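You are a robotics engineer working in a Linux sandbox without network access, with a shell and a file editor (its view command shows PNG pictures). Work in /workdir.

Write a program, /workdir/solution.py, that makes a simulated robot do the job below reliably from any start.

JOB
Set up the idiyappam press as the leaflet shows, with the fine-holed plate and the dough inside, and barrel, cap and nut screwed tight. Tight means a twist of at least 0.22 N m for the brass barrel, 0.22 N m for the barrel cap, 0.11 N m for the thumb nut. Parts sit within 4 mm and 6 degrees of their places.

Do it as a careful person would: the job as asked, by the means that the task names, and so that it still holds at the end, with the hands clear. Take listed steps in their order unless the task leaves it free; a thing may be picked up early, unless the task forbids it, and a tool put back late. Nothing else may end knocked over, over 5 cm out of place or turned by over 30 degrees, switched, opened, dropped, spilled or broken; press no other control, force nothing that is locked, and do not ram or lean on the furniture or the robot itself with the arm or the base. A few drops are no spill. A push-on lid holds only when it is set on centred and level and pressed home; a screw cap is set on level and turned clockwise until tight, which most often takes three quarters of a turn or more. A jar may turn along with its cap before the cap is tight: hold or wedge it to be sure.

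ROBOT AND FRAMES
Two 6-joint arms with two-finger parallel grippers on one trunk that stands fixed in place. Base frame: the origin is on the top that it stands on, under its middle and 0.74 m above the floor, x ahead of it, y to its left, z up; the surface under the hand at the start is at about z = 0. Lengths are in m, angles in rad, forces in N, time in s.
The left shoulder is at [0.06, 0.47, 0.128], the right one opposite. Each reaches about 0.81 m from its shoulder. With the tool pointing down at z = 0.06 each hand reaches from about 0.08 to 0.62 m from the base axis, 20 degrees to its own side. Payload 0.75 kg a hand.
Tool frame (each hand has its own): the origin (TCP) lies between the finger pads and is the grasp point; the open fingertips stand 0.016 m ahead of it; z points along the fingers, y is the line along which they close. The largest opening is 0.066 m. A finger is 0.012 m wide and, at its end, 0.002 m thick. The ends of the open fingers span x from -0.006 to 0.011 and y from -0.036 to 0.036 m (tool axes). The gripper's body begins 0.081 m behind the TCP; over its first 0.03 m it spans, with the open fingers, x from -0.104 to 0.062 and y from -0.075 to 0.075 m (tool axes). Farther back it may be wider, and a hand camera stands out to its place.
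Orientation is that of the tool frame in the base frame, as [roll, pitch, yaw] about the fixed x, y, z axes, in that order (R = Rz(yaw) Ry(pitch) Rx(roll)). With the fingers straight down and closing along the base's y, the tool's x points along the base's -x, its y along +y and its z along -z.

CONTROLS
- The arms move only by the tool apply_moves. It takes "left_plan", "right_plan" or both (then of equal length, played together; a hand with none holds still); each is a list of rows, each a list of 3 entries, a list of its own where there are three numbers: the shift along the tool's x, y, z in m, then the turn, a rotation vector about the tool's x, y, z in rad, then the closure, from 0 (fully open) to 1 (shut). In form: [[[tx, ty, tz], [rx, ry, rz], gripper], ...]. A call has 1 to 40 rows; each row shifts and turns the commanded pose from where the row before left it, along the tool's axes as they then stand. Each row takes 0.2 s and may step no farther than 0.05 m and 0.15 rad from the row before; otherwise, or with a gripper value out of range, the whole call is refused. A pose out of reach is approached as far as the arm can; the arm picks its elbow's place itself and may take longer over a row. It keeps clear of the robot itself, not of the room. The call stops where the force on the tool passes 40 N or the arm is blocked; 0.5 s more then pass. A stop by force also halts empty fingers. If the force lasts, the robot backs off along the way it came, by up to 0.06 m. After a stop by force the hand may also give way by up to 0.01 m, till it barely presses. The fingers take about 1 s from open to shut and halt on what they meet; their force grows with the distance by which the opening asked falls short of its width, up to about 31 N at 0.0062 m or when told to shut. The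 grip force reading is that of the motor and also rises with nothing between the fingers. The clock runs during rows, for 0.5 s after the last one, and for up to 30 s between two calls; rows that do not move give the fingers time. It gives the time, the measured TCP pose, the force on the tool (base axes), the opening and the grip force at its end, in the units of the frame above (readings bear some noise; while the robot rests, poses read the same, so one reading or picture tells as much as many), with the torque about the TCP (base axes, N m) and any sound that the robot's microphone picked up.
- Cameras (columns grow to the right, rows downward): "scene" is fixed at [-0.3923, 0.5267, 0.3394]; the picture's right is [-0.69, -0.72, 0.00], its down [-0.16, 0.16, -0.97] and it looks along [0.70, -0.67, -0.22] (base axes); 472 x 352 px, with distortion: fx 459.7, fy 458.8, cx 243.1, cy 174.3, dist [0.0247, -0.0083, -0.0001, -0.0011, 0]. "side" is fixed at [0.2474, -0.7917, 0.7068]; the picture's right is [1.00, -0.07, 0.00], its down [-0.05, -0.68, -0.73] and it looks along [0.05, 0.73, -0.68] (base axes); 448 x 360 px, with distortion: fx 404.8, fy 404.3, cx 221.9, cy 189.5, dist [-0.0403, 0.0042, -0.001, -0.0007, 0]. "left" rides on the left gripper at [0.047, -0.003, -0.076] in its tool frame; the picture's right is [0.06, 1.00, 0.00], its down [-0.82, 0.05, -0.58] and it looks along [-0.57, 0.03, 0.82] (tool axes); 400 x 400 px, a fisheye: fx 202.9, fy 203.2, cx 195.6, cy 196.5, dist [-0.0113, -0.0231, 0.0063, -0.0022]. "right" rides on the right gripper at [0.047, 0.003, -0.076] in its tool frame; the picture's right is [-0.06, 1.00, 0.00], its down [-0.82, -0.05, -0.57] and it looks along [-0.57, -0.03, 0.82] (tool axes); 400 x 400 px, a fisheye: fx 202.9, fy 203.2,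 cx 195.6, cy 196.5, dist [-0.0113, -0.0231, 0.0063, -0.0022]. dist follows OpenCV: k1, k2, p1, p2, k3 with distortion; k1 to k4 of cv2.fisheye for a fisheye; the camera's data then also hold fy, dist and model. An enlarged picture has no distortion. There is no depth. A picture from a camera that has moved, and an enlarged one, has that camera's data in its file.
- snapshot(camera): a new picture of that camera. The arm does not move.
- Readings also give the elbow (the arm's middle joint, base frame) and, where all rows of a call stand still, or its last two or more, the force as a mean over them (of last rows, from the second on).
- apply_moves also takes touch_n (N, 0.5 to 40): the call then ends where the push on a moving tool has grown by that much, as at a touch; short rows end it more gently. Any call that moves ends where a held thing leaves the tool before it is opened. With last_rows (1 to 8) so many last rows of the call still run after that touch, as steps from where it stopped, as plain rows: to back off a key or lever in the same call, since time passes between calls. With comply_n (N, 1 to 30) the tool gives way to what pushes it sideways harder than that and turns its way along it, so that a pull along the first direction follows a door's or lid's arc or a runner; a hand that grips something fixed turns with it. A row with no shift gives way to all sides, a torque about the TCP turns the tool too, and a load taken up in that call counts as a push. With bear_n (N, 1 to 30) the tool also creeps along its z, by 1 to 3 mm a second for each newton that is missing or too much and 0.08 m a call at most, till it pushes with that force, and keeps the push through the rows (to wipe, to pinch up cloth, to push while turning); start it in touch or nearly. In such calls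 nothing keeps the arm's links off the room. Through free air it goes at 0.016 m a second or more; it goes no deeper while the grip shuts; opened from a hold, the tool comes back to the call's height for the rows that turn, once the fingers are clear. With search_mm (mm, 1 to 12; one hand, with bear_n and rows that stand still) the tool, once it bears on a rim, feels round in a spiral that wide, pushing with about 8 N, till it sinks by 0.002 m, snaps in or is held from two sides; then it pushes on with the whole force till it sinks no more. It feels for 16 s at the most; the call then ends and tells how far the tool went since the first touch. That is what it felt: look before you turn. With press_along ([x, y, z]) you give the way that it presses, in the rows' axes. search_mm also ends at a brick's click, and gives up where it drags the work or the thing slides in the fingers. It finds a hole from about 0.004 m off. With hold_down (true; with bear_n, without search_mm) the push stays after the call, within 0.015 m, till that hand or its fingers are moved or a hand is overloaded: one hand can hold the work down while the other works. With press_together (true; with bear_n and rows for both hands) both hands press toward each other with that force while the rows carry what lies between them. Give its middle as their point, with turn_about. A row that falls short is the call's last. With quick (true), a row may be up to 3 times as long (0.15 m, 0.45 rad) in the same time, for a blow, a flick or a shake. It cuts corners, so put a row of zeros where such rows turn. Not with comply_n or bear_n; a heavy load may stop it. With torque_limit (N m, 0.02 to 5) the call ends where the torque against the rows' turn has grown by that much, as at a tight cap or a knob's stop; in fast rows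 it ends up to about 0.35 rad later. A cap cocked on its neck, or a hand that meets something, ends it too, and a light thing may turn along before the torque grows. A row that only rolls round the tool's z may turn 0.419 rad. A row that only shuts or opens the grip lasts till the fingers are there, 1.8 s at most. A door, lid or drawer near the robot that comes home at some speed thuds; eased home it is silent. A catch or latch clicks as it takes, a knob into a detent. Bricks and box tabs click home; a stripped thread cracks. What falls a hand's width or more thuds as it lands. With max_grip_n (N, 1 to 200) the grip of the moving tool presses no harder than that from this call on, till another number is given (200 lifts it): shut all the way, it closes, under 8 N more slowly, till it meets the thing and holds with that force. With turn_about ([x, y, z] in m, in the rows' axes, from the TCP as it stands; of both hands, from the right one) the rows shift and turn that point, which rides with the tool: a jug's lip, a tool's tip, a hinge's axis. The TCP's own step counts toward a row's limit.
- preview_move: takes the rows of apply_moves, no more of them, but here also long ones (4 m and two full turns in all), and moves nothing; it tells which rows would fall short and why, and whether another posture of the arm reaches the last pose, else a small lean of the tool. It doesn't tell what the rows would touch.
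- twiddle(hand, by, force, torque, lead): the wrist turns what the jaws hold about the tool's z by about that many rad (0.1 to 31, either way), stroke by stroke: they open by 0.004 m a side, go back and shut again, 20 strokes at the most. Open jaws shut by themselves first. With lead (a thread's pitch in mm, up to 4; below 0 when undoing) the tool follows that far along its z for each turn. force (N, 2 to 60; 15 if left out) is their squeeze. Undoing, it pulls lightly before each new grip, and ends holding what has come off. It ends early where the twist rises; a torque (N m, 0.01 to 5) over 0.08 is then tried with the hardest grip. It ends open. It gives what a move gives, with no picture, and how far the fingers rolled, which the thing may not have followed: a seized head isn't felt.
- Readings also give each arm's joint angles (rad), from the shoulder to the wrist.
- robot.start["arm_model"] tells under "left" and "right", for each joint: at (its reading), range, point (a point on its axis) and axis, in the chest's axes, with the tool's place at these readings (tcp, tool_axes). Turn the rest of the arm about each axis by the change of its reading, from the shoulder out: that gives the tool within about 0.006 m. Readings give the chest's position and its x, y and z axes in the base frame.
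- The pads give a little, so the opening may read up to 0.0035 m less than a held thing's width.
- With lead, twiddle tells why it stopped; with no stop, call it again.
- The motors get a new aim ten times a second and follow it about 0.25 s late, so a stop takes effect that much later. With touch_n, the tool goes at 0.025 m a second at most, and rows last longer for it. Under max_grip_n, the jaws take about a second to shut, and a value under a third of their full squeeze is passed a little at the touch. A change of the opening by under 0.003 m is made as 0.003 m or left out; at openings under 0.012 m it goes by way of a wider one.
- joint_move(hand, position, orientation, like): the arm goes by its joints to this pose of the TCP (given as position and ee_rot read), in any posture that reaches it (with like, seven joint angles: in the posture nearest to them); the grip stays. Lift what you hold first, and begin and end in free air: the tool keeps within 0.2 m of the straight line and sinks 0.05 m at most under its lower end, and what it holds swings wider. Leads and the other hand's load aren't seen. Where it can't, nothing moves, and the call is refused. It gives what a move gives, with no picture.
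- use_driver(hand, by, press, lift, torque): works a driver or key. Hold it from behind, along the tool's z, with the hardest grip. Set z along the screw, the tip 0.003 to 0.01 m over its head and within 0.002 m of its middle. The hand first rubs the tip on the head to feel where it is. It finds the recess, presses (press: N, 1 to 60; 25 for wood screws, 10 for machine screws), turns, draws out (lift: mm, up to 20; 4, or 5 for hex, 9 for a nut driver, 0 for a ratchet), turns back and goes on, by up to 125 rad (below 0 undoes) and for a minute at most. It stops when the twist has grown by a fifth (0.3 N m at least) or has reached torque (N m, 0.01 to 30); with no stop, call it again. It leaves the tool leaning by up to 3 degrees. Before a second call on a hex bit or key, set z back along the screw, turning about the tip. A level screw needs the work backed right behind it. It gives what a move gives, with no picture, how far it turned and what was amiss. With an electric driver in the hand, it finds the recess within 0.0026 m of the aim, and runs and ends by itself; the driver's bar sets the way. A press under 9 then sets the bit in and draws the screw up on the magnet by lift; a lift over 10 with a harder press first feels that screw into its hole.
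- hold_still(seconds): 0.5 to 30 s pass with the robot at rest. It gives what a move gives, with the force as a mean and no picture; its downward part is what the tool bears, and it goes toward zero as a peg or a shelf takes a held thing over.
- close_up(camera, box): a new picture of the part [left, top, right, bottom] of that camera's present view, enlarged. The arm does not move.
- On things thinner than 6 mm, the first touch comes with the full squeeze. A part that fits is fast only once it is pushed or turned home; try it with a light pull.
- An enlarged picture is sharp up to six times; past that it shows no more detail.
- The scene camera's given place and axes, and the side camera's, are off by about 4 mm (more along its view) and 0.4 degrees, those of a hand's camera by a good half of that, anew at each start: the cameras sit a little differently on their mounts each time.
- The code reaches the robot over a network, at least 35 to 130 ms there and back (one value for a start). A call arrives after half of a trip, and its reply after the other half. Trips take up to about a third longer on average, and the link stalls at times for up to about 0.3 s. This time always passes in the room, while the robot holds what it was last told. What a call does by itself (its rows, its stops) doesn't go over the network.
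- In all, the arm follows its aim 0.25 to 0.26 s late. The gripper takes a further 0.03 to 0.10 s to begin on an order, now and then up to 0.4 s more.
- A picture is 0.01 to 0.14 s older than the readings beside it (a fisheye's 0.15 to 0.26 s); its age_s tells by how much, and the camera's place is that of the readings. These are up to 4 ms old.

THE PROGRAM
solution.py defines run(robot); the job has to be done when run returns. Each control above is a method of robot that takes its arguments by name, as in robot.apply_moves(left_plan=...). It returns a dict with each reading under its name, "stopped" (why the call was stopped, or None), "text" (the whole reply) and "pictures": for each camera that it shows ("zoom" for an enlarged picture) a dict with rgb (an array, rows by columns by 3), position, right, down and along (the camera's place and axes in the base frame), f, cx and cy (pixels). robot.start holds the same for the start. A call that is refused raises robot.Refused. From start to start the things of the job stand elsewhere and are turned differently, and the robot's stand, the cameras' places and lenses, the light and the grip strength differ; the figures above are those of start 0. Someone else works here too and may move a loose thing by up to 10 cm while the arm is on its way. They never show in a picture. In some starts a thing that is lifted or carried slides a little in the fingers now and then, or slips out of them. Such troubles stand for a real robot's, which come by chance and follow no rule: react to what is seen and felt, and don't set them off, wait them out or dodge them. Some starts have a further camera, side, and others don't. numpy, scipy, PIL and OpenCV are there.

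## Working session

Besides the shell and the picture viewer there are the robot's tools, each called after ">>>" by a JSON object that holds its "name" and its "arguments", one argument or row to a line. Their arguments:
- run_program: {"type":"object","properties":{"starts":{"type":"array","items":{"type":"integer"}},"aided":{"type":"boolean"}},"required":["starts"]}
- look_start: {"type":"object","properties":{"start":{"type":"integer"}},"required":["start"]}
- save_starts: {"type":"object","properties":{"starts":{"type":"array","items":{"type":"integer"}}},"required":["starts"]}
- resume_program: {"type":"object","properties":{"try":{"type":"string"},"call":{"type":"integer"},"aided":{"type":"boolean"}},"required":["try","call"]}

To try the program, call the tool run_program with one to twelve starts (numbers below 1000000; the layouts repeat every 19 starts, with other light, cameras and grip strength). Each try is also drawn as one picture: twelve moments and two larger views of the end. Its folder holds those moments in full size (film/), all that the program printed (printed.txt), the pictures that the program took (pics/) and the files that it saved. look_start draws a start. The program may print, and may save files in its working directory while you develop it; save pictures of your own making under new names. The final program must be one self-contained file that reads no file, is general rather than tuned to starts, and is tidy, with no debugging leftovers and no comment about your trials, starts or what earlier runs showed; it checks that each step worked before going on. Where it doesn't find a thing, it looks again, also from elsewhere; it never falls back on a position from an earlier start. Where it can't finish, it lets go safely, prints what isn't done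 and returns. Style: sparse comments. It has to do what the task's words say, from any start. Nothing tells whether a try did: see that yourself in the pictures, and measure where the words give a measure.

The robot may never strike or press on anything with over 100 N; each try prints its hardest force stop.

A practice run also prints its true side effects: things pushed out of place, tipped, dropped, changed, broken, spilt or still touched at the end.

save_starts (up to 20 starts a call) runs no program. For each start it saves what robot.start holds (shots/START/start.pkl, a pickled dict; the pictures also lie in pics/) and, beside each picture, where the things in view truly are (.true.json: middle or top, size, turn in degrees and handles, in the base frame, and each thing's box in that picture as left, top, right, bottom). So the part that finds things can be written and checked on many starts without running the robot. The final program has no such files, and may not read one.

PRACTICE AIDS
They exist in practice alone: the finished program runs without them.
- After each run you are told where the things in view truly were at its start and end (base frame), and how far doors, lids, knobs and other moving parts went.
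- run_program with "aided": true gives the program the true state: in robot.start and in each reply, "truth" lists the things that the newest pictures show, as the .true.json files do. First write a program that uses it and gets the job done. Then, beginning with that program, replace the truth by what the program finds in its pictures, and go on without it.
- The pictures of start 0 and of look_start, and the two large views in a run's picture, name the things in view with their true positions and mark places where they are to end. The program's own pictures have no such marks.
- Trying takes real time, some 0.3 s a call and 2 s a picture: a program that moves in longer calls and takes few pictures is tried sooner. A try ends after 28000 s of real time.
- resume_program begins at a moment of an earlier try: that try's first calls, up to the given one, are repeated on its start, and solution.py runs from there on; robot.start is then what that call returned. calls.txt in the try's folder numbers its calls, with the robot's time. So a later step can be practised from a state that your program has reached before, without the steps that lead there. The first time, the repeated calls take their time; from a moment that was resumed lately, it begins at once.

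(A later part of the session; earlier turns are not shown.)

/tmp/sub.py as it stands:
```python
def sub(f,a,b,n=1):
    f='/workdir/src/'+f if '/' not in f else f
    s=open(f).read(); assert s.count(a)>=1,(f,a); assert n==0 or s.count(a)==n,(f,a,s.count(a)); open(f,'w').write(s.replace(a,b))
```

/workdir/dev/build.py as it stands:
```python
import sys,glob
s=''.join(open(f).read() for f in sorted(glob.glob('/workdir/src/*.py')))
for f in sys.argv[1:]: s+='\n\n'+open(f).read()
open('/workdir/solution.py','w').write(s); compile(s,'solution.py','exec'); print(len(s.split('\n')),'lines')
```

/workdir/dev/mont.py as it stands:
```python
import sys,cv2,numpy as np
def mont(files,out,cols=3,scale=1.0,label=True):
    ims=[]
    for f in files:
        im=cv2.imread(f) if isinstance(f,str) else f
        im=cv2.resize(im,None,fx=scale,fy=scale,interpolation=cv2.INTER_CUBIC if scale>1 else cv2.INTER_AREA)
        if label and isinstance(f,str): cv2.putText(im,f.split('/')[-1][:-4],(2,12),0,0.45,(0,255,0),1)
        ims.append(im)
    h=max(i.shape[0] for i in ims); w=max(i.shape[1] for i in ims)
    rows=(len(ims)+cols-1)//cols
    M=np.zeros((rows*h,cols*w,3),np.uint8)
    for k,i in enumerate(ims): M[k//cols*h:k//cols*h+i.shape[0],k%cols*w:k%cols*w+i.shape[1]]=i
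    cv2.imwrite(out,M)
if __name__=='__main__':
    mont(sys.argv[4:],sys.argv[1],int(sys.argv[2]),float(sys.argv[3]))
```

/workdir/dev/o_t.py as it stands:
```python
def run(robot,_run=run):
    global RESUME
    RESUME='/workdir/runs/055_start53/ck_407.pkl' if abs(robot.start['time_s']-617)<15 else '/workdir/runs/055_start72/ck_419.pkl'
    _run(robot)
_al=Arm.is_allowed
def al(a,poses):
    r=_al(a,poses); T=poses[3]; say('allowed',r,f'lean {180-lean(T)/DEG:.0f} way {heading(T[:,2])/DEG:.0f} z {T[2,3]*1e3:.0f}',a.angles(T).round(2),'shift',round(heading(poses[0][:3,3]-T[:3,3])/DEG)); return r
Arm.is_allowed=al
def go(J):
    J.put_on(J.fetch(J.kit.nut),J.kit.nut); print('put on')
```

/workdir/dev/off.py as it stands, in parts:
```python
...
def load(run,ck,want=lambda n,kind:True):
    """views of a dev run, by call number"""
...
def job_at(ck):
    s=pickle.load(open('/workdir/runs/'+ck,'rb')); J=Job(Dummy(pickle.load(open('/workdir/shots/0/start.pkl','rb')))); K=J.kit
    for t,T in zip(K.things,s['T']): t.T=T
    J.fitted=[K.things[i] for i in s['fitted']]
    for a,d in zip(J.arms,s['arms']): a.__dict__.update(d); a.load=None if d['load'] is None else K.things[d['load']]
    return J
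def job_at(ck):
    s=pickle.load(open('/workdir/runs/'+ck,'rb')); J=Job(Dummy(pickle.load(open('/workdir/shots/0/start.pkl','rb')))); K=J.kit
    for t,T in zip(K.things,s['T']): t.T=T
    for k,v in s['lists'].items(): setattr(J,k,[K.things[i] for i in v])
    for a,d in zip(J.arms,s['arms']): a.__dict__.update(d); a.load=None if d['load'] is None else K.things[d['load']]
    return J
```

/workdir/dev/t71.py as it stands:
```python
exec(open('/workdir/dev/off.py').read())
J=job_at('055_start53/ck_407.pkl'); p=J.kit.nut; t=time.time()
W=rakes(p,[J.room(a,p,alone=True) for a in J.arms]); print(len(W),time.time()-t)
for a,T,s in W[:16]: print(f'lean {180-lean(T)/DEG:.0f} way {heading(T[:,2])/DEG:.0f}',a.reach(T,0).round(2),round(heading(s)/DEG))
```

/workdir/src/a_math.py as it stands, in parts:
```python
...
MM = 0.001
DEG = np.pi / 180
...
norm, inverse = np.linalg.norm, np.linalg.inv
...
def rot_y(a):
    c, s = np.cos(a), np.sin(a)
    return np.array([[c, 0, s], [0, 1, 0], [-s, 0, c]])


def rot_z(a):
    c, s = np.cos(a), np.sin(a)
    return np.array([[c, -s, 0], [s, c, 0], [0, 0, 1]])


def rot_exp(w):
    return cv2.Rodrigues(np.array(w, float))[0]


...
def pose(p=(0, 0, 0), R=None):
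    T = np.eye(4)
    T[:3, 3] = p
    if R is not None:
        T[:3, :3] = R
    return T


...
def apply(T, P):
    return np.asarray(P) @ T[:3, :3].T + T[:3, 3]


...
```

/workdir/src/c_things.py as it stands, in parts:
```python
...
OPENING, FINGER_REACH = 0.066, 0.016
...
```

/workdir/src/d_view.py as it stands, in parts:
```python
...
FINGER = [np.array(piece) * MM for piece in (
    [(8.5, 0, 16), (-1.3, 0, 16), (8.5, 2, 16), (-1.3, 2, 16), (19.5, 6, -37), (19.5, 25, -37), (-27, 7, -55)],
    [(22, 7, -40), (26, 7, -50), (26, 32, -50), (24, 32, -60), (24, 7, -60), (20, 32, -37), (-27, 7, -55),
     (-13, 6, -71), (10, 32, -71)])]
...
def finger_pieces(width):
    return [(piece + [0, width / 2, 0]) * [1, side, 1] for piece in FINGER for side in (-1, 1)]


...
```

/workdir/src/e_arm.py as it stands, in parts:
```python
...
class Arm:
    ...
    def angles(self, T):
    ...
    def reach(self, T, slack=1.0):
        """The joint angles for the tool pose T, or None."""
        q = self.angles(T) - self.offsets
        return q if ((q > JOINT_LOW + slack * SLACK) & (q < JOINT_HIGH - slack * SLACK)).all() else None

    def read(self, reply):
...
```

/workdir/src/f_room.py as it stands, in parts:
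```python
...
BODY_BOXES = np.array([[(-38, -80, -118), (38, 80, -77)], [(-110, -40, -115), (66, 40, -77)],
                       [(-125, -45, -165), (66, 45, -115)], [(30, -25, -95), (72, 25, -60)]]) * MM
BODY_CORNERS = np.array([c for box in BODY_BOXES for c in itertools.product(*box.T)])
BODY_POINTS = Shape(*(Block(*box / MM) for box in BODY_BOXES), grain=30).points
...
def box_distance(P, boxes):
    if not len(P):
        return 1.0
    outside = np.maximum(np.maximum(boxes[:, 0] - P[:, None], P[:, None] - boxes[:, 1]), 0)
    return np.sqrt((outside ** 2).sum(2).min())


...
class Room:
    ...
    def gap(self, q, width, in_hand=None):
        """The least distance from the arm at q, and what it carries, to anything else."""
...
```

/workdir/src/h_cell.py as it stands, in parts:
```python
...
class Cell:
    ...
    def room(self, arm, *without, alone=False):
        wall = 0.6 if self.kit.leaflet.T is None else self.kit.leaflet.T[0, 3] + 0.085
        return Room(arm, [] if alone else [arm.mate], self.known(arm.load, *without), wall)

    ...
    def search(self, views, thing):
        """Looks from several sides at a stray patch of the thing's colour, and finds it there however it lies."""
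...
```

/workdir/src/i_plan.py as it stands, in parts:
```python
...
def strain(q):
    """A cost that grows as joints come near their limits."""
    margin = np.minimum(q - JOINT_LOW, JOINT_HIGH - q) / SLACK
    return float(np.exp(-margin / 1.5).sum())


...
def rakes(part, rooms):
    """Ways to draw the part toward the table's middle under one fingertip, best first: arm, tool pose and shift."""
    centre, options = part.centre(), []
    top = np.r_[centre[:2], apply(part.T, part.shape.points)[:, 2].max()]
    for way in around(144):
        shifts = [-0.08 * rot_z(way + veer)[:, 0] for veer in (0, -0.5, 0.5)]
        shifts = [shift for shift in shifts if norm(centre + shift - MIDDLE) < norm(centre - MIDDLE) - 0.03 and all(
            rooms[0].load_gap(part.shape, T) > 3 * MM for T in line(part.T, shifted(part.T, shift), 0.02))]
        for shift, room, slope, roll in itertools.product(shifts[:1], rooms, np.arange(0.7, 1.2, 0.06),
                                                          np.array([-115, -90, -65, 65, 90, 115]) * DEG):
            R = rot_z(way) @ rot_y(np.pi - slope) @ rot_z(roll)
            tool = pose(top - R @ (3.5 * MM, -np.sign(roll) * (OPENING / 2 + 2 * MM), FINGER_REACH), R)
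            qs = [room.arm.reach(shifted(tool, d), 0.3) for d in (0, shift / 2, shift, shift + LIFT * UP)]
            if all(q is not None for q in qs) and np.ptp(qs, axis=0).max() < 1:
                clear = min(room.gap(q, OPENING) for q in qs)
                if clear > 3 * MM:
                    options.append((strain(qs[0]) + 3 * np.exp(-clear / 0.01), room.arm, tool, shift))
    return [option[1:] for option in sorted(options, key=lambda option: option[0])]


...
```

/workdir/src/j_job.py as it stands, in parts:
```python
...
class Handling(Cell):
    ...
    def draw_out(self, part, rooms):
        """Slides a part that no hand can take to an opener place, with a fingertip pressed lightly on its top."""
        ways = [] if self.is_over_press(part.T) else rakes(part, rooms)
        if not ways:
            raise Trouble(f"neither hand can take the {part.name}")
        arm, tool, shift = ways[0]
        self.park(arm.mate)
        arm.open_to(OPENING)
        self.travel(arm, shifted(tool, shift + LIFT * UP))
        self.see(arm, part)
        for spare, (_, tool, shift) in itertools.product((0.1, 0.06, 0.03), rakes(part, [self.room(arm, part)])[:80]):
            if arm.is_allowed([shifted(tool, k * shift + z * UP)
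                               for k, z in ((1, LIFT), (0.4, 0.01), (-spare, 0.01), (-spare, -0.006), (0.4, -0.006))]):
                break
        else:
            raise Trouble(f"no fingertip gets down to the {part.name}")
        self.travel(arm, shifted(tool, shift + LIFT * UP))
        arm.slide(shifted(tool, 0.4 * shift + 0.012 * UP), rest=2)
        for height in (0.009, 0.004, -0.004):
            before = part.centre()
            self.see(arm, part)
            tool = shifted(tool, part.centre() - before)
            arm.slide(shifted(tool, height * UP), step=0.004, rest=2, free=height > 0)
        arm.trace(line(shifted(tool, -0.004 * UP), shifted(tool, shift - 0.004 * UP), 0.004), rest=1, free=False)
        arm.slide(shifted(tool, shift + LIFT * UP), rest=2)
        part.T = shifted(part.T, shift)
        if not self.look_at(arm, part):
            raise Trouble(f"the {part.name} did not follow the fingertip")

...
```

>>> {"name": "resume_program", "arguments": {
  "try": "055_start53",
  "call": 407,
  "aided": true
}}

```text
start 53: the program ran to its end; ended at 673 s after 243 calls; force stops 0; side effects: none; picture: runs/058_start53/film.png
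truly, at the start (base frame, m): press stand middle [0.186, -0.031, 0.036], turned 105.0 degrees; fine-holed plate middle [0.292, 0.232, 0.026], turned -105.0 degrees; dough roll middle [0.102, 0.309, 0.027], turned -110.0 degrees; brass plunger middle [0.185, -0.215, 0.053], turned 27.0 degrees; cross handle middle [0.258, -0.302, 0.008], turned 99.0 degrees; brass barrel middle [0.124, 0.122, 0.029], turned -6.0 degrees; barrel cap middle [0.08, -0.259, 0.012], turned -73.0 degrees; thumb nut middle [-0.005, -0.356, 0.01], turned 56.0 degrees; steel canister middle [0.54, 0.57, 0.068], turned -76.0 degrees; star plate middle [0.313, 0.309, 0.026], turned -105.0 degrees; leaflet middle [0.495, -0.085, 0.133], turned -92.0 degrees; plate rest middle [0.292, 0.232, 0.011], turned -105.0 degrees; slotted plate middle [0.272, 0.154, 0.026], turned -75.0 degrees; steel saucer middle [0.102, 0.309, 0.006], turned -110.0 degrees
truly, at the end (base frame, m): press stand middle [0.186, -0.031, 0.036], turned 105.0 degrees; brass plunger middle [0.187, -0.03, 0.173], turned 59.0 degrees; cross handle middle [0.186, -0.03, 0.207], turned 150.0 degrees; brass barrel middle [0.186, -0.031, 0.1], turned -135.0 degrees; barrel cap middle [0.186, -0.031, 0.14], turned -43.0 degrees; thumb nut middle [-0.005, -0.356, 0.01], turned 56.0 degrees; star plate middle [0.313, 0.309, 0.026], turned -105.0 degrees; steel canister middle [0.54, 0.57, 0.068], turned -76.0 degrees; plate rest middle [0.292, 0.232, 0.011], turned -105.0 degrees; steel saucer middle [0.102, 0.309, 0.006], turned -110.0 degrees; slotted plate middle [0.272, 0.154, 0.026], turned -75.0 degrees
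Traceback (most recent call last):
  File "solution.py", line 2118, in run
    go(JOB)
    ~~^^^^^
  File "solution.py", line 2137, in go
    J.put_on(J.fetch(J.kit.nut),J.kit.nut); print('put on')
             ~~~~~~~^^^^^^^^^^^
  File "solution.py", line 1700, in fetch
    self.draw_out(part, rooms)
    ~~~~~~~~~~~~~^^^^^^^^^^^^^
  File "solution.py", line 2075, in f
    try: r=g(*a,**k)
           ~^^^^^^^^
  File "solution.py", line 1578, in draw_out
    raise Trouble(f"no fingertip gets down to the {part.name}")
<run_path>.Trouble: no fingertip gets down to the nut
```

```bash
cd /workdir && python3 - <<'E'
import pickle,re
L=pickle.load(open('/workdir/runs/058_start53/log.pkl','rb'))
A=[l.strip() for l in open('/workdir/runs/058_start53/log.txt') if 'allowed' in l]
P=[r['text'] for n,k,r in L if n=='preview_move']
for a,t in list(zip(A,P))[160:240]:
    if '-0.8' in a or '-0.7' in a or ' 2.2' in a[60:]: print(a[24:100],'|',re.findall(r'short: row ([\d, ]+)',t),re.findall(r'row (\d): (.{22}).*?short by ([\d.]+)',t))
E
cat > dev/t73.py <<'E'
exec(open('/workdir/dev/off.py').read())
J=job_at('055_start53/ck_407.pkl'); p=J.kit.nut; p.T=pose((-0.0018,-0.3563,0)); arm=J.arms[1]; room=J.room(arm,p); top=p.T[:3,3]+[0,0,0.019]
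for roll in (105,115,125):
  for ln in (58,61,64,67):
    for w in np.arange(240,170,-1.0):
        R=rot_z(w*DEG)@rot_y(np.pi-ln*DEG)@rot_z(roll*DEG); T=pose(top-R@(3.5*MM,-(OPENING/2+2*MM),FINGER_REACH),R)
        if arm.reach(T,0.3) is not None: break
    P=(room.points-T[:3,3])@T[:3,:3]
    print(roll,ln,w,'gap',round(room.gap(arm.reach(T,0),OPENING)*1e3),'body z',(apply(T,BODY_CORNERS)[:,2].reshape(4,8).min(1)*1e3).round(),'lowest',round(1e3*(apply(T,np.concatenate(FINGER)*[1,0,1])[:,2].min()-abs(T[2,1])*0.036)),'box',round(box_distance(P,BODY_BOXES)*1e3),'realfinger',round(1e3*apply(T,np.concatenate(finger_pieces(OPENING)))[:,2].min()))
E
python3 dev/t73.py
```

```text
 lean 57 way -155 z 47 [ 1.2   0.07  2.61  0.64  1.36 -0.81] shift 25 | ['3, 4 '] [('3', 'the arm would meet the', '0.022')]
 lean 57 way -152 z 47 [ 1.23  0.08  2.6   0.62  1.37 -0.82] shift 28 | ['3, 4 '] [('3', 'the arm would meet the', '0.017')]
 lean 57 way -150 z 47 [ 1.25  0.09  2.58  0.61  1.37 -0.82] shift 30 | ['3 '] [('3', 'the arm would meet the', '0.013')]
 lean 61 way -152 z 47 [ 1.2   0.13  2.58  0.62  1.4  -0.85] shift 28 | ['3, 4 '] [('3', 'the arm would meet the', '0.016')]
 lean 61 way -150 z 47 [ 1.23  0.14  2.56  0.61  1.41 -0.85] shift 30 | ['3 '] [('3', 'the arm would meet the', '0.013')]
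 lean 54 way -152 z 46 [ 1.25  0.02  2.61  0.62  1.33 -0.78] shift 28 | ['3, 4 '] [('3', 'the arm would meet the', '0.017')]
 lean 61 way -155 z 47 [ 1.17  0.13  2.59  0.64  1.39 -0.85] shift 25 | ['3, 4 '] [('3', 'the arm would meet the', '0.022')]
 lean 61 way -147 z 47 [ 1.25  0.15  2.55  0.59  1.42 -0.86] shift 32 | ['3 '] [('3', 'the arm would meet the', '0.007')]
 lean 57 way -147 z 47 [ 1.28  0.1   2.57  0.59  1.38 -0.82] shift 32 | ['3 '] [('3', 'the arm would meet the', '0.009')]
 lean 61 way -158 z 47 [ 1.15  0.12  2.61  0.65  1.38 -0.85] shift 23 | ['3, 4 '] [('3', 'the arm would meet the', '0.028')]
 lean 54 way -150 z 46 [ 1.28  0.03  2.6   0.6   1.34 -0.78] shift 30 | ['3, 4 '] [('3', 'the arm would meet the', '0.013')]
 lean 61 way -145 z 47 [ 1.28  0.16  2.53  0.58  1.43 -0.86] shift 35 | ['3 '] [('3', 'the arm would meet the', '0.009')]
 lean 61 way -160 z 47 [ 1.12  0.11  2.63  0.67  1.37 -0.85] shift 20 | ['3, 4 '] [('3', 'the arm would meet the', '0.028')]
 lean 57 way -158 z 47 [ 1.17  0.06  2.63  0.65  1.35 -0.81] shift 23 | ['3, 4 '] [('3', 'the arm would meet the', '0.028')]
 lean 61 way -147 z 49 [1.24 0.13 2.57 0.58 1.42 2.28] shift 32 | ['1, 2, 3, 4, 5 '] [('1', 'joint 6 at its end (1 ', '0.002')]
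 lean 54 way -155 z 46 [ 1.23  0.01  2.63  0.63  1.32 -0.77] shift 25 | ['3, 4 '] [('3', 'the arm would meet the', '0.022')]
 lean 61 way -145 z 49 [1.26 0.14 2.55 0.56 1.43 2.28] shift 35 | ['1, 2, 3, 4, 5 '] [('1', 'joint 6 at its end (1 ', '0.002')]
 lean 57 way -145 z 47 [ 1.3   0.1   2.55  0.58  1.39 -0.83] shift 35 | ['3 '] [('3', 'the arm would meet the', '0.006')]
 lean 50 way -168 z 46 [ 1.14 -0.1   2.72  0.7   1.25 -0.7 ] shift 13 | ['2, 3, 4, 5 '] [('2', 'the arm would meet the', '0.02')]
 lean 54 way -147 z 46 [ 1.3   0.04  2.59  0.59  1.35 -0.79] shift 32 | ['3 '] [('3', 'the arm would meet the', '0.009')]
105 58 218.0 gap 15 body z [22. 39. 52. 73.] lowest 17 box 28 realfinger 18
105 61 220.0 gap 15 body z [17. 34. 45. 70.] lowest 17 box 32 realfinger 18
105 64 221.0 gap 11 body z [11. 29. 38. 67.] lowest 17 box 35 realfinger 18
105 67 223.0 gap 5 body z [ 5. 24. 31. 64.] lowest 17 box 40 realfinger 17
115 58 217.0 gap 15 body z [19. 24. 35. 76.] lowest 17 box 29 realfinger 17
115 61 219.0 gap 13 body z [13. 18. 27. 74.] lowest 16 box 33 realfinger 17
115 64 220.0 gap 7 body z [ 7. 13. 19. 71.] lowest 16 box 37 realfinger 17
115 67 221.0 gap 2 body z [ 2.  7. 12. 67.] lowest 16 box 40 realfinger 17
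125 58 216.0 gap 10 body z [17. 10. 19. 79.] lowest 16 box 30 realfinger 17
125 61 217.0 gap 4 body z [11.  4. 11. 76.] lowest 16 box 34 realfinger 17
125 64 219.0 gap -2 body z [ 5. -2.  3. 73.] lowest 16 box 39 realfinger 17
125 67 220.0 gap -8 body z [-1. -8. -5. 70.] lowest 16 box 42 realfinger 16
```

```bash
cd /workdir && cat > dev/t74.py <<'E'
exec(open('/workdir/dev/off.py').read())
import re
D=[]
for run in ('057_start53','058_start53'):
    rb=None; L=pickle.load(open(f'/workdir/runs/{run}/log.pkl','rb')); J=job_at('055_start53/ck_407.pkl'); a=J.arms[1]; aim=a.aim
    for n,k,r in L:
        if n=='joint_move' and k['hand']=='right': aim=pose(k['position'],Rotation.from_euler('xyz',k['orientation']).as_matrix())
        if 'right_plan' in k:
            T=aim; Ts=[]
            for t,w,g in k['right_plan']: T=T@pose(t,rot_exp(w)); Ts.append(T)
            if n=='apply_moves': aim=T; continue
            if 'joint' in r['text']: continue
            m=re.search(r'fall short: row ([\d, ]+)',r['text']); bad=[int(x) for x in re.findall(r'\d+',m.group(1))] if m else []
            for i,T in enumerate(Ts):
                D.append((T,i+1 in bad))
                if i+1 in bad: break
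y=np.array([b for _,b in D]); print(len(D),y.sum())
best=[]
for z0,z1,off in itertools.product((0.09,0.11,0.13,0.15),(0.13,0.15,0.17,0.2,0.25),(0,)):
    if z1<z0: continue
    P=np.array([(0.06,-0.47,z) for z in np.linspace(z0,z1,8)])
    d=np.array([box_distance((P-T[:3,3])@T[:3,:3],BODY_BOXES) for T,_ in D])
    err,th=min((((d<t)!=y).sum(),t) for t in np.arange(0.03,0.13,0.002)); best.append((err,z0,z1,round(th,3),round(d[y].max(),3),round(d[~y].min(),3)))
print(*sorted(best)[:6],sep='\n')
# upper rail end in link-1 frame
for T,b in [x for x in D if x[1]][::22]+[x for x in D if not x[1]][::70]:
    q=a.angles(T); c=max((apply(T,np.array([0,s*0.075,-0.09])) for s in(-1,1)),key=lambda p:p[2]); print(b,(((c-a.shoulder)@rot_z(q[0]))*1e3).round(),q.round(2))
E
python3 dev/t74.py
```

```text
1033 344
(np.int64(163), 0.15, 0.17, np.float64(0.092), np.float64(0.135), np.float64(0.034))
(np.int64(163), 0.15, 0.2, np.float64(0.092), np.float64(0.135), np.float64(0.033))
(np.int64(163), 0.15, 0.25, np.float64(0.092), np.float64(0.135), np.float64(0.033))
(np.int64(165), 0.15, 0.15, np.float64(0.092), np.float64(0.136), np.float64(0.038))
(np.int64(172), 0.11, 0.15, np.float64(0.086), np.float64(0.136), np.float64(0.038))
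(np.int64(173), 0.09, 0.15, np.float64(0.086), np.float64(0.136), np.float64(0.038))
True [96. 51. 60.] [ 1.01 -0.2   2.55  0.35  1.43 -1.43]
True [97. 82. 52.] [ 1.17 -0.17  2.62  0.47  1.39 -1.16]
True [115. 102.  48.] [ 1.25 -0.1   2.64  0.57  1.4  -0.91]
True [161. 122.  27.] [ 1.31 -0.13  2.63  0.59  1.3  -0.3 ]
True [137.  31.  45.] [1.23 0.18 2.43 0.35 1.62 1.49]
True [131.  58.  43.] [1.24 0.2  2.5  0.45 1.62 1.75]
True [128. 117.  44.] [ 1.3  -0.21  2.67  0.57  1.34  2.59]
True [102.  79.  50.] [ 1.25 -0.02  2.62  0.54  1.46 -1.26]
True [143. 104.  38.] [ 1.27  0.08  2.57  0.57  1.48 -0.85]
True [125. 118.  43.] [ 1.27 -0.2   2.69  0.62  1.31 -0.63]
True [104.  78.  50.] [ 1.24 -0.01  2.61  0.53  1.47 -1.27]
True [145. 103.  38.] [ 1.26  0.08  2.56  0.57  1.48 -0.85]
True [125. 117.  43.] [ 1.26 -0.19  2.68  0.61  1.32 -0.64]
True [105.  77.  50.] [ 1.23 -0.01  2.6   0.52  1.47 -1.27]
True [146. 103.  38.] [ 1.25  0.09  2.55  0.56  1.48 -0.85]
True [125. 116.  43.] [ 1.25 -0.19  2.68  0.61  1.32 -0.64]
False [147.  35.  60.] [ 1.13  0.06  2.37  0.32  1.59 -1.57]
False [152.  82.  21.] [ 1.27  0.3   2.48  0.51  1.55 -1.14]
False [170.  99.  25.] [ 1.27  0.26  2.47  0.54  1.58 -0.84]
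False [190. 111.   4.] [ 1.3   0.31  2.44  0.55  1.56 -0.59]
False [122.  91.  52.] [ 1.16 -0.06  2.57  0.48  1.46  2.18]
False [150.  59.  45.] [ 1.2   0.19  2.42  0.42  1.61 -1.35]
False [168.  56.  75.] [ 0.96  0.14  2.33  0.41  1.74 -1.31]
False [150.  59.  42.] [ 1.13  0.23  2.43  0.45  1.63 -1.37]
False [163.  96.  40.] [ 1.21  0.11  2.46  0.47  1.51 -0.84]
False [159.  58.  79.] [ 1.02  0.05  2.35  0.39  1.69 -1.27]
```

```bash
cd /workdir && sed -i '/^best=\[\]/,$d' dev/t74.py && cat >> dev/t74.py <<'E'
from scipy.optimize import minimize
TT=np.array([T for T,_ in D]); Q=np.array([a.angles(T) for T in TT]); sel=Q[:,5]<0
rng=np.random.default_rng(0)
def frames(kind):
    out=[]
    for T,q in zip(TT,Q):
        R={'base':np.eye(3),'link1':rot_z(q[0]),'upper':rot_z(q[0])@rot_y(q[1])}[kind]; out.append(inverse(pose(a.shoulder,R))@T)
    return np.array(out)
for sel,name in((Q[:,5]<0,'neg'),(Q[:,5]>0,'pos')):
  for kind in('base','link1','upper'):
    F=frames(kind)[sel]; yy=y[sel]
    def d(x): return norm(F[:,:3,:3]@x[:3]+F[:,:3,3]-x[3:6],axis=1)-x[6]
    def loss(x): return np.logaddexp(0,np.where(yy,1,-1)*d(x)/0.002).mean()+3*np.square(x).sum()
    r=min((minimize(loss,np.r_[rng.normal(size=6)*0.06,0.08]) for _ in range(10)),key=lambda r:r.fun)
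    print(name,kind,(r.x*1e3).round(),round(r.fun,3),((d(r.x)<0)!=yy).sum(),len(yy))
E
python3 dev/t74.py
```

```text
1033 344
neg base [-50. -20. -25. -23.  77. -56. 107.] 0.308 78 830
neg link1 [-53. -13. -27.  81.  54. -64.  93.] 0.313 83 830
neg upper [-46. -25. -42.  79.  42. -22. 108.] 0.348 99 830
pos base [ 35.  12. -19. -30.  42. -30. 126.] 0.204 12 203
pos link1 [ 42.  20. -14.  43.  72. -46. 104.] 0.208 11 203
pos upper [ 40.  32. -10.  38.  76. -23. 121.] 0.217 13 203
```

```bash
cd /workdir && python3 - <<'E'
exec(open('/tmp/sub.py').read())
sub('i_plan.py','''                clear = min(room.gap(q, OPENING) for q in qs)
                if clear > 3 * MM:
                    options.append((strain(qs[0]) + 3 * np.exp(-clear / 0.01), room.arm, tool, shift))
''','''                if min(room.gap(q, OPENING) for q in qs) > 3 * MM:
                    hand = apply(tool, np.concatenate([BODY_POINTS, *finger_pieces(OPENING)]))
                    options.append((-norm(hand - room.arm.shoulder, axis=1).min(), room.arm, tool, shift))
''')
sub('i_plan.py','''[-115, -90, -65, 65, 90, 115]''','[-120, -90, -60, 60, 90, 120]')
sub('i_plan.py','np.arange(0.7, 1.2, 0.06)','np.arange(0.8, 1.2, 0.05)')
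E
sed -i 's/W\[:16\]/W[:24]/; s/round(heading(s)\/DEG))/round(heading(s)\/DEG),round(J.room(a,p).gap(a.reach(T,0),OPENING)*1e3))/' dev/t71.py; python3 dev/t71.py
```

```text
397 5.349801778793335
lean 63 way -143 [ 1.29  0.2   2.48  0.53  1.5  -0.81] 37 6
lean 63 way -145 [ 1.27  0.2   2.5   0.55  1.49 -0.81] 35 6
lean 60 way -143 [ 1.31  0.16  2.5   0.53  1.47 -0.79] 37 12
lean 66 way -135 [ 1.31  0.23  2.46  0.45  1.57 -1.38] 45 15
lean 63 way -147 [ 1.24  0.19  2.51  0.56  1.48 -0.8 ] 32 6
lean 60 way -145 [ 1.28  0.15  2.51  0.55  1.46 -0.78] 35 12
lean 63 way -128 [1.31 0.21 2.47 0.32 1.55 1.19] 52 6
lean 63 way -130 [1.29 0.2  2.48 0.34 1.54 1.2 ] 50 6
lean 66 way -138 [ 1.28  0.22  2.48  0.46  1.56 -1.37] 42 15
lean 60 way -147 [ 1.26  0.14  2.53  0.56  1.45 -0.78] 32 12
lean 63 way -150 [ 1.21  0.18  2.53  0.58  1.47 -0.8 ] 30 6
lean 57 way -145 [ 1.3   0.11  2.53  0.54  1.43 -0.76] 35 17
lean 60 way -150 [ 1.23  0.14  2.54  0.58  1.44 -0.78] 30 12
lean 57 way -147 [ 1.27  0.1   2.54  0.56  1.42 -0.75] 32 17
lean 63 way -152 [ 1.18  0.17  2.54  0.59  1.46 -0.8 ] 28 6
lean 66 way -140 [ 1.26  0.21  2.49  0.48  1.55 -1.37] 40 15
lean 63 way -138 [ 1.3   0.17  2.5   0.46  1.53 -1.36] 42 20
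lean 63 way -132 [1.26 0.2  2.5  0.35 1.53 1.2 ] 47 6
lean 60 way -130 [1.3  0.16 2.5  0.34 1.51 1.21] 50 9
lean 57 way -150 [ 1.25  0.09  2.56  0.57  1.41 -0.75] 30 16
lean 54 way -147 [ 1.29  0.05  2.56  0.56  1.39 -0.72] 32 17
lean 60 way -152 [ 1.2   0.13  2.56  0.59  1.43 -0.77] 28 12
lean 63 way -155 [ 1.16  0.16  2.56  0.61  1.45 -0.8 ] 25 6
lean 66 way -135 [1.29 0.22 2.48 0.43 1.57 1.75] 45 15
```

```bash
cd /workdir && python3 - <<'E'
exec(open('/tmp/sub.py').read())
sub('j_job.py','(-spare, 0.01), (-spare, -0.006)','(-spare, 0.008), (-spare, -0.006)')
sub('j_job.py','(0.009, 0.004, -0.004)','(0.007, 0.003, -0.004)')
sub('j_job.py','(0.1, 0.06, 0.03), rakes(part, [self.room(arm, part)])[:80]','(0.1, 0.05, 0), rakes(part, [self.room(arm, part)])[:30]')
E
python3 dev/build.py dev/o_dev.py dev/o_t.py
```

```text
2138 lines
```

>>> {"name": "resume_program", "arguments": {
  "try": "055_start53",
  "call": 407,
  "aided": true
}}

```text
start 53: the program ran to its end; ended at 673 s after 75 calls; force stops 0; side effects: none; picture: runs/059_start53/film.png
truly, at the start (base frame, m): press stand middle [0.186, -0.031, 0.036], turned 105.0 degrees; fine-holed plate middle [0.292, 0.232, 0.026], turned -105.0 degrees; dough roll middle [0.102, 0.309, 0.027], turned -110.0 degrees; brass plunger middle [0.185, -0.215, 0.053], turned 27.0 degrees; cross handle middle [0.258, -0.302, 0.008], turned 99.0 degrees; brass barrel middle [0.124, 0.122, 0.029], turned -6.0 degrees; barrel cap middle [0.08, -0.259, 0.012], turned -73.0 degrees; thumb nut middle [-0.005, -0.356, 0.01], turned 56.0 degrees; steel canister middle [0.54, 0.57, 0.068], turned -76.0 degrees; star plate middle [0.313, 0.309, 0.026], turned -105.0 degrees; leaflet middle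 [0.495, -0.085, 0.133], turned -92.0 degrees; plate rest middle [0.292, 0.232, 0.011], turned -105.0 degrees; slotted plate middle [0.272, 0.154, 0.026], turned -75.0 degrees; steel saucer middle [0.102, 0.309, 0.006], turned -110.0 degrees
truly, at the end (base frame, m): press stand middle [0.186, -0.031, 0.036], turned 105.0 degrees; brass plunger middle [0.187, -0.03, 0.173], turned 59.0 degrees; cross handle middle [0.186, -0.03, 0.207], turned 150.0 degrees; brass barrel middle [0.186, -0.031, 0.1], turned -135.0 degrees; barrel cap middle [0.186, -0.031, 0.14], turned -43.0 degrees; thumb nut middle [0.052, -0.307, 0.01], turned 49.0 degrees; star plate middle [0.313, 0.309, 0.026], turned -105.0 degrees; steel canister middle [0.54, 0.57, 0.068], turned -76.0 degrees; plate rest middle [0.292, 0.232, 0.011], turned -105.0 degrees; steel saucer middle [0.102, 0.309, 0.006], turned -110.0 degrees; slotted plate middle [0.272, 0.154, 0.026], turned -75.0 degrees
Traceback (most recent call last):
  File "solution.py", line 2118, in run
    go(JOB)
    ~~^^^^^
  File "solution.py", line 2137, in go
    J.put_on(J.fetch(J.kit.nut),J.kit.nut); print('put on')
             ~~~~~~~^^^^^^^^^^^
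  File "solution.py", line 1700, in fetch
    self.draw_out(part, rooms)
    ~~~~~~~~~~~~~^^^^^^^^^^^^^
  File "solution.py", line 2075, in f
    try: r=g(*a,**k)
           ~^^^^^^^^
  File "solution.py", line 1590, in draw_out
    raise Trouble(f"the {part.name} did not follow the fingertip")
<run_path>.Trouble: the nut did not follow the fingertip
```

```bash
cd /workdir && cut -c1-200 runs/059_start53/log.txt | head -60
```

```text
 407  618  hop none
 407  618  draw_out nut (.,.)
 410  646   fit nut q0.68 d [-1.2 -4.1  0.4 -0.2 -0.2 -0.1] at [  -2.4 -356.3    0.4] L0.3 err [ 3.  -0.3 -0.4]
 411  646   allowed False lean 63 way -143 z 46 [ 1.31  0.2   2.51  0.58  1.45 -0.79] shift 37
 412  646   allowed False lean 63 way -145 z 46 [ 1.29  0.2   2.53  0.6   1.44 -0.79] shift 35
 413  646   allowed False lean 60 way -143 z 46 [ 1.33  0.16  2.53  0.58  1.42 -0.77] shift 37
 414  646   allowed False lean 66 way -135 z 51 [ 1.33  0.23  2.5   0.49  1.51 -1.36] shift 45
 415  646   allowed False lean 63 way -147 z 46 [ 1.26  0.19  2.54  0.61  1.43 -0.79] shift 32
 416  646   allowed False lean 60 way -145 z 46 [ 1.31  0.15  2.55  0.6   1.41 -0.76] shift 35
 417  646   allowed False lean 63 way -130 z 46 [1.3  0.2  2.52 0.38 1.49 1.22] shift 50
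 418  646   allowed False lean 60 way -147 z 46 [ 1.28  0.14  2.56  0.61  1.4  -0.76] shift 32
 419  646   allowed False lean 63 way -150 z 46 [ 1.23  0.18  2.56  0.63  1.42 -0.79] shift 30
 420  646   allowed False lean 57 way -145 z 46 [ 1.32  0.11  2.56  0.6   1.38 -0.74] shift 35
 421  646   allowed False lean 66 way -138 z 51 [ 1.3   0.22  2.51  0.51  1.5  -1.36] shift 42
 422  646   allowed False lean 60 way -150 z 46 [ 1.25  0.14  2.57  0.63  1.39 -0.76] shift 30
 423  646   allowed False lean 57 way -147 z 46 [ 1.3   0.1   2.57  0.61  1.37 -0.73] shift 32
 424  646   allowed False lean 63 way -152 z 46 [ 1.21  0.17  2.57  0.64  1.41 -0.79] shift 28
 425  646   allowed False lean 66 way -140 z 51 [ 1.28  0.21  2.53  0.52  1.49 -1.35] shift 40
 426  646   allowed False lean 63 way -138 z 51 [ 1.32  0.17  2.53  0.51  1.48 -1.34] shift 42
 427  646   allowed False lean 63 way -132 z 46 [1.28 0.19 2.54 0.4  1.48 1.22] shift 47
 428  646   allowed False lean 60 way -130 z 46 [1.31 0.15 2.54 0.38 1.46 1.23] shift 50
 429  646   allowed False lean 57 way -150 z 46 [ 1.27  0.09  2.59  0.63  1.36 -0.73] shift 30
 430  646   allowed False lean 54 way -147 z 45 [ 1.32  0.05  2.59  0.61  1.34 -0.7 ] shift 32
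 431  646   allowed False lean 60 way -152 z 46 [ 1.23  0.13  2.59  0.64  1.38 -0.76] shift 28
 432  646   allowed False lean 63 way -155 z 46 [ 1.18  0.17  2.59  0.66  1.4  -0.79] shift 25
 433  646   allowed False lean 66 way -135 z 51 [1.3  0.22 2.51 0.47 1.51 1.77] shift 45
 434  646   allowed False lean 66 way -143 z 51 [ 1.25  0.2   2.54  0.54  1.49 -1.35] shift 37
 435  646   allowed False lean 63 way -140 z 51 [ 1.29  0.16  2.54  0.52  1.47 -1.33] shift 40
 436  646   allowed False lean 60 way -138 z 51 [ 1.33  0.13  2.55  0.51  1.45 -1.31] shift 42
 437  646   allowed False lean 54 way -150 z 45 [ 1.3   0.04  2.6   0.62  1.33 -0.7 ] shift 30
 438  646   allowed False lean 57 way -152 z 46 [ 1.25  0.08  2.6   0.64  1.35 -0.73] shift 28
 439  646   allowed False lean 60 way -155 z 46 [ 1.2   0.12  2.6   0.66  1.37 -0.76] shift 25
 440  646   allowed False lean 63 way -158 z 46 [ 1.15  0.16  2.6   0.67  1.39 -0.79] shift 23
 441  646   allowed False lean 63 way -143 z 46 [ 1.3   0.21  2.5   0.57  1.45 -0.79] shift 37
 442  646   allowed False lean 63 way -145 z 46 [ 1.28  0.2   2.52  0.59  1.44 -0.79] shift 35
 443  646   allowed False lean 60 way -143 z 46 [ 1.32  0.16  2.52  0.57  1.42 -0.77] shift 37
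 444  646   allowed False lean 66 way -135 z 51 [ 1.32  0.23  2.49  0.49  1.52 -1.36] shift 45
 445  646   allowed False lean 63 way -147 z 46 [ 1.25  0.2   2.53  0.6   1.43 -0.79] shift 32
 446  646   allowed False lean 60 way -145 z 46 [ 1.29  0.16  2.53  0.59  1.42 -0.77] shift 35
 447  646   allowed False lean 63 way -130 z 46 [1.3  0.21 2.51 0.38 1.49 1.22] shift 50
 448  646   allowed False lean 60 way -147 z 46 [ 1.27  0.15  2.55  0.6   1.41 -0.76] shift 32
 449  646   allowed False lean 63 way -150 z 46 [ 1.22  0.19  2.55  0.62  1.42 -0.79] shift 30
 450  646   allowed False lean 57 way -145 z 46 [ 1.31  0.11  2.55  0.59  1.39 -0.74] shift 35
 451  646   allowed False lean 66 way -138 z 51 [ 1.29  0.22  2.5   0.5   1.51 -1.36] shift 43
 452  646   allowed False lean 60 way -150 z 46 [ 1.24  0.14  2.56  0.62  1.4  -0.76] shift 30
 453  646   allowed False lean 57 way -147 z 46 [ 1.29  0.1   2.56  0.6   1.38 -0.74] shift 32
 454  646   allowed False lean 63 way -152 z 46 [ 1.2   0.18  2.56  0.63  1.41 -0.79] shift 28
 455  646   allowed False lean 66 way -140 z 51 [ 1.27  0.22  2.51  0.52  1.5  -1.35] shift 40
 456  646   allowed False lean 63 way -138 z 51 [ 1.31  0.18  2.52  0.5   1.48 -1.34] shift 43
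 457  646   allowed False lean 63 way -132 z 46 [1.27 0.2  2.52 0.39 1.48 1.22] shift 47
 458  646   allowed False lean 60 way -130 z 46 [1.31 0.16 2.53 0.38 1.47 1.23] shift 50
 459  646   allowed False lean 57 way -150 z 46 [ 1.26  0.09  2.58  0.62  1.37 -0.73] shift 30
 460  646   allowed False lean 54 way -147 z 45 [ 1.31  0.06  2.58  0.6   1.35 -0.71] shift 32
 461  646   allowed False lean 60 way -152 z 46 [ 1.21  0.13  2.58  0.63  1.39 -0.76] shift 28
 462  646   allowed False lean 63 way -155 z 46 [ 1.17  0.17  2.58  0.65  1.4  -0.79] shift 25
 463  646   allowed False lean 66 way -135 z 51 [1.3  0.23 2.5  0.46 1.52 1.77] shift 45
 464  646   allowed False lean 66 way -143 z 51 [ 1.24  0.21  2.53  0.53  1.49 -1.35] shift 37
 465  646   allowed False lean 63 way -140 z 51 [ 1.28  0.17  2.53  0.52  1.48 -1.33] shift 40
 466  646   allowed False lean 60 way -138 z 51 [ 1.32  0.13  2.54  0.5   1.46 -1.32] shift 43
 467  646   allowed False lean 54 way -150 z 45 [ 1.28  0.05  2.59  0.61  1.34 -0.7 ] shift 30
```

```bash
cd /workdir && ls && wc -l src/*.py && tail -n 30 runs/059_start53/log.txt 2>/dev/null | cut -c1-220; ls runs | tail -n 8; cat dev/o_t.py
```

```text
dev
pics
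runs
shots
solution.py
src
start0
  122 src/a_math.py
  148 src/b_shapes.py
  119 src/c_things.py
  169 src/d_view.py
  203 src/e_arm.py
  120 src/f_room.py
  239 src/g_find.py
  222 src/h_cell.py
  123 src/i_plan.py
  525 src/j_job.py
 1990 total
 447  646   allowed False lean 63 way -130 z 46 [1.3  0.21 2.51 0.38 1.49 1.22] shift 50
 448  646   allowed False lean 60 way -147 z 46 [ 1.27  0.15  2.55  0.6   1.41 -0.76] shift 32
 449  646   allowed False lean 63 way -150 z 46 [ 1.22  0.19  2.55  0.62  1.42 -0.79] shift 30
 450  646   allowed False lean 57 way -145 z 46 [ 1.31  0.11  2.55  0.59  1.39 -0.74] shift 35
 451  646   allowed False lean 66 way -138 z 51 [ 1.29  0.22  2.5   0.5   1.51 -1.36] shift 43
 452  646   allowed False lean 60 way -150 z 46 [ 1.24  0.14  2.56  0.62  1.4  -0.76] shift 30
 453  646   allowed False lean 57 way -147 z 46 [ 1.29  0.1   2.56  0.6   1.38 -0.74] shift 32
 454  646   allowed False lean 63 way -152 z 46 [ 1.2   0.18  2.56  0.63  1.41 -0.79] shift 28
 455  646   allowed False lean 66 way -140 z 51 [ 1.27  0.22  2.51  0.52  1.5  -1.35] shift 40
 456  646   allowed False lean 63 way -138 z 51 [ 1.31  0.18  2.52  0.5   1.48 -1.34] shift 43
 457  646   allowed False lean 63 way -132 z 46 [1.27 0.2  2.52 0.39 1.48 1.22] shift 47
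 458  646   allowed False lean 60 way -130 z 46 [1.31 0.16 2.53 0.38 1.47 1.23] shift 50
 459  646   allowed False lean 57 way -150 z 46 [ 1.26  0.09  2.58  0.62  1.37 -0.73] shift 30
 460  646   allowed False lean 54 way -147 z 45 [ 1.31  0.06  2.58  0.6   1.35 -0.71] shift 32
 461  646   allowed False lean 60 way -152 z 46 [ 1.21  0.13  2.58  0.63  1.39 -0.76] shift 28
 462  646   allowed False lean 63 way -155 z 46 [ 1.17  0.17  2.58  0.65  1.4  -0.79] shift 25
 463  646   allowed False lean 66 way -135 z 51 [1.3  0.23 2.5  0.46 1.52 1.77] shift 45
 464  646   allowed False lean 66 way -143 z 51 [ 1.24  0.21  2.53  0.53  1.49 -1.35] shift 37
 465  646   allowed False lean 63 way -140 z 51 [ 1.28  0.17  2.53  0.52  1.48 -1.33] shift 40
 466  646   allowed False lean 60 way -138 z 51 [ 1.32  0.13  2.54  0.5   1.46 -1.32] shift 43
 467  646   allowed False lean 54 way -150 z 45 [ 1.28  0.05  2.59  0.61  1.34 -0.7 ] shift 30
 468  646   allowed False lean 57 way -152 z 46 [ 1.23  0.09  2.59  0.63  1.36 -0.73] shift 28
 469  646   allowed False lean 60 way -155 z 46 [ 1.19  0.12  2.59  0.65  1.38 -0.76] shift 25
 470  646   allowed False lean 63 way -158 z 46 [ 1.14  0.16  2.59  0.66  1.39 -0.79] shift 22
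 471  646   allowed True lean 63 way -143 z 46 [ 1.29  0.22  2.49  0.57  1.46 -0.79] shift 37
 474  660   fit nut q0.64 d [ 0.  -0.2  0.  -0.3 -0.1 -0.4] at [  -2.4 -356.5    0.4] L0.7 err [ 3.  -0.4 -0.4]
 476  663   fit nut q0.68 d [ 1.4  0.2  1.2 -0.4 -0.5  1.1] at [  -1.  -356.3    1.6] L1.2 err [ 4.3 -0.2  0.8]
 478  665   fit nut q0.67 d [-0.5 -0.2 -0.6 -0.1  0.  -0.7] at [  -1.5 -356.5    1. ] L1.3 err [ 3.8 -0.4  0.2]
 482  673   fit nut q0.14 d [-0.5 -1.1  0.3  0.  -0.   0.1] at [  61.5 -308.9    1.3] L1.3 err [ 9.8 -1.7  0.5]
 482  673   x the nut did not follow the fingertip
055_start62
055_start65
055_start67
055_start72
056_start53
057_start53
058_start53
059_start53
def run(robot,_run=run):
    global RESUME
    RESUME='/workdir/runs/055_start53/ck_407.pkl' if abs(robot.start['time_s']-617)<15 else '/workdir/runs/055_start72/ck_419.pkl'
    _run(robot)
_al=Arm.is_allowed
def al(a,poses):
    r=_al(a,poses); T=poses[3]; say('allowed',r,f'lean {180-lean(T)/DEG:.0f} way {heading(T[:,2])/DEG:.0f} z {T[2,3]*1e3:.0f}',a.angles(T).round(2),'shift',round(heading(poses[0][:3,3]-T[:3,3])/DEG)); return r
Arm.is_allowed=al
def go(J):
    J.put_on(J.fetch(J.kit.nut),J.kit.nut); print('put on')
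```

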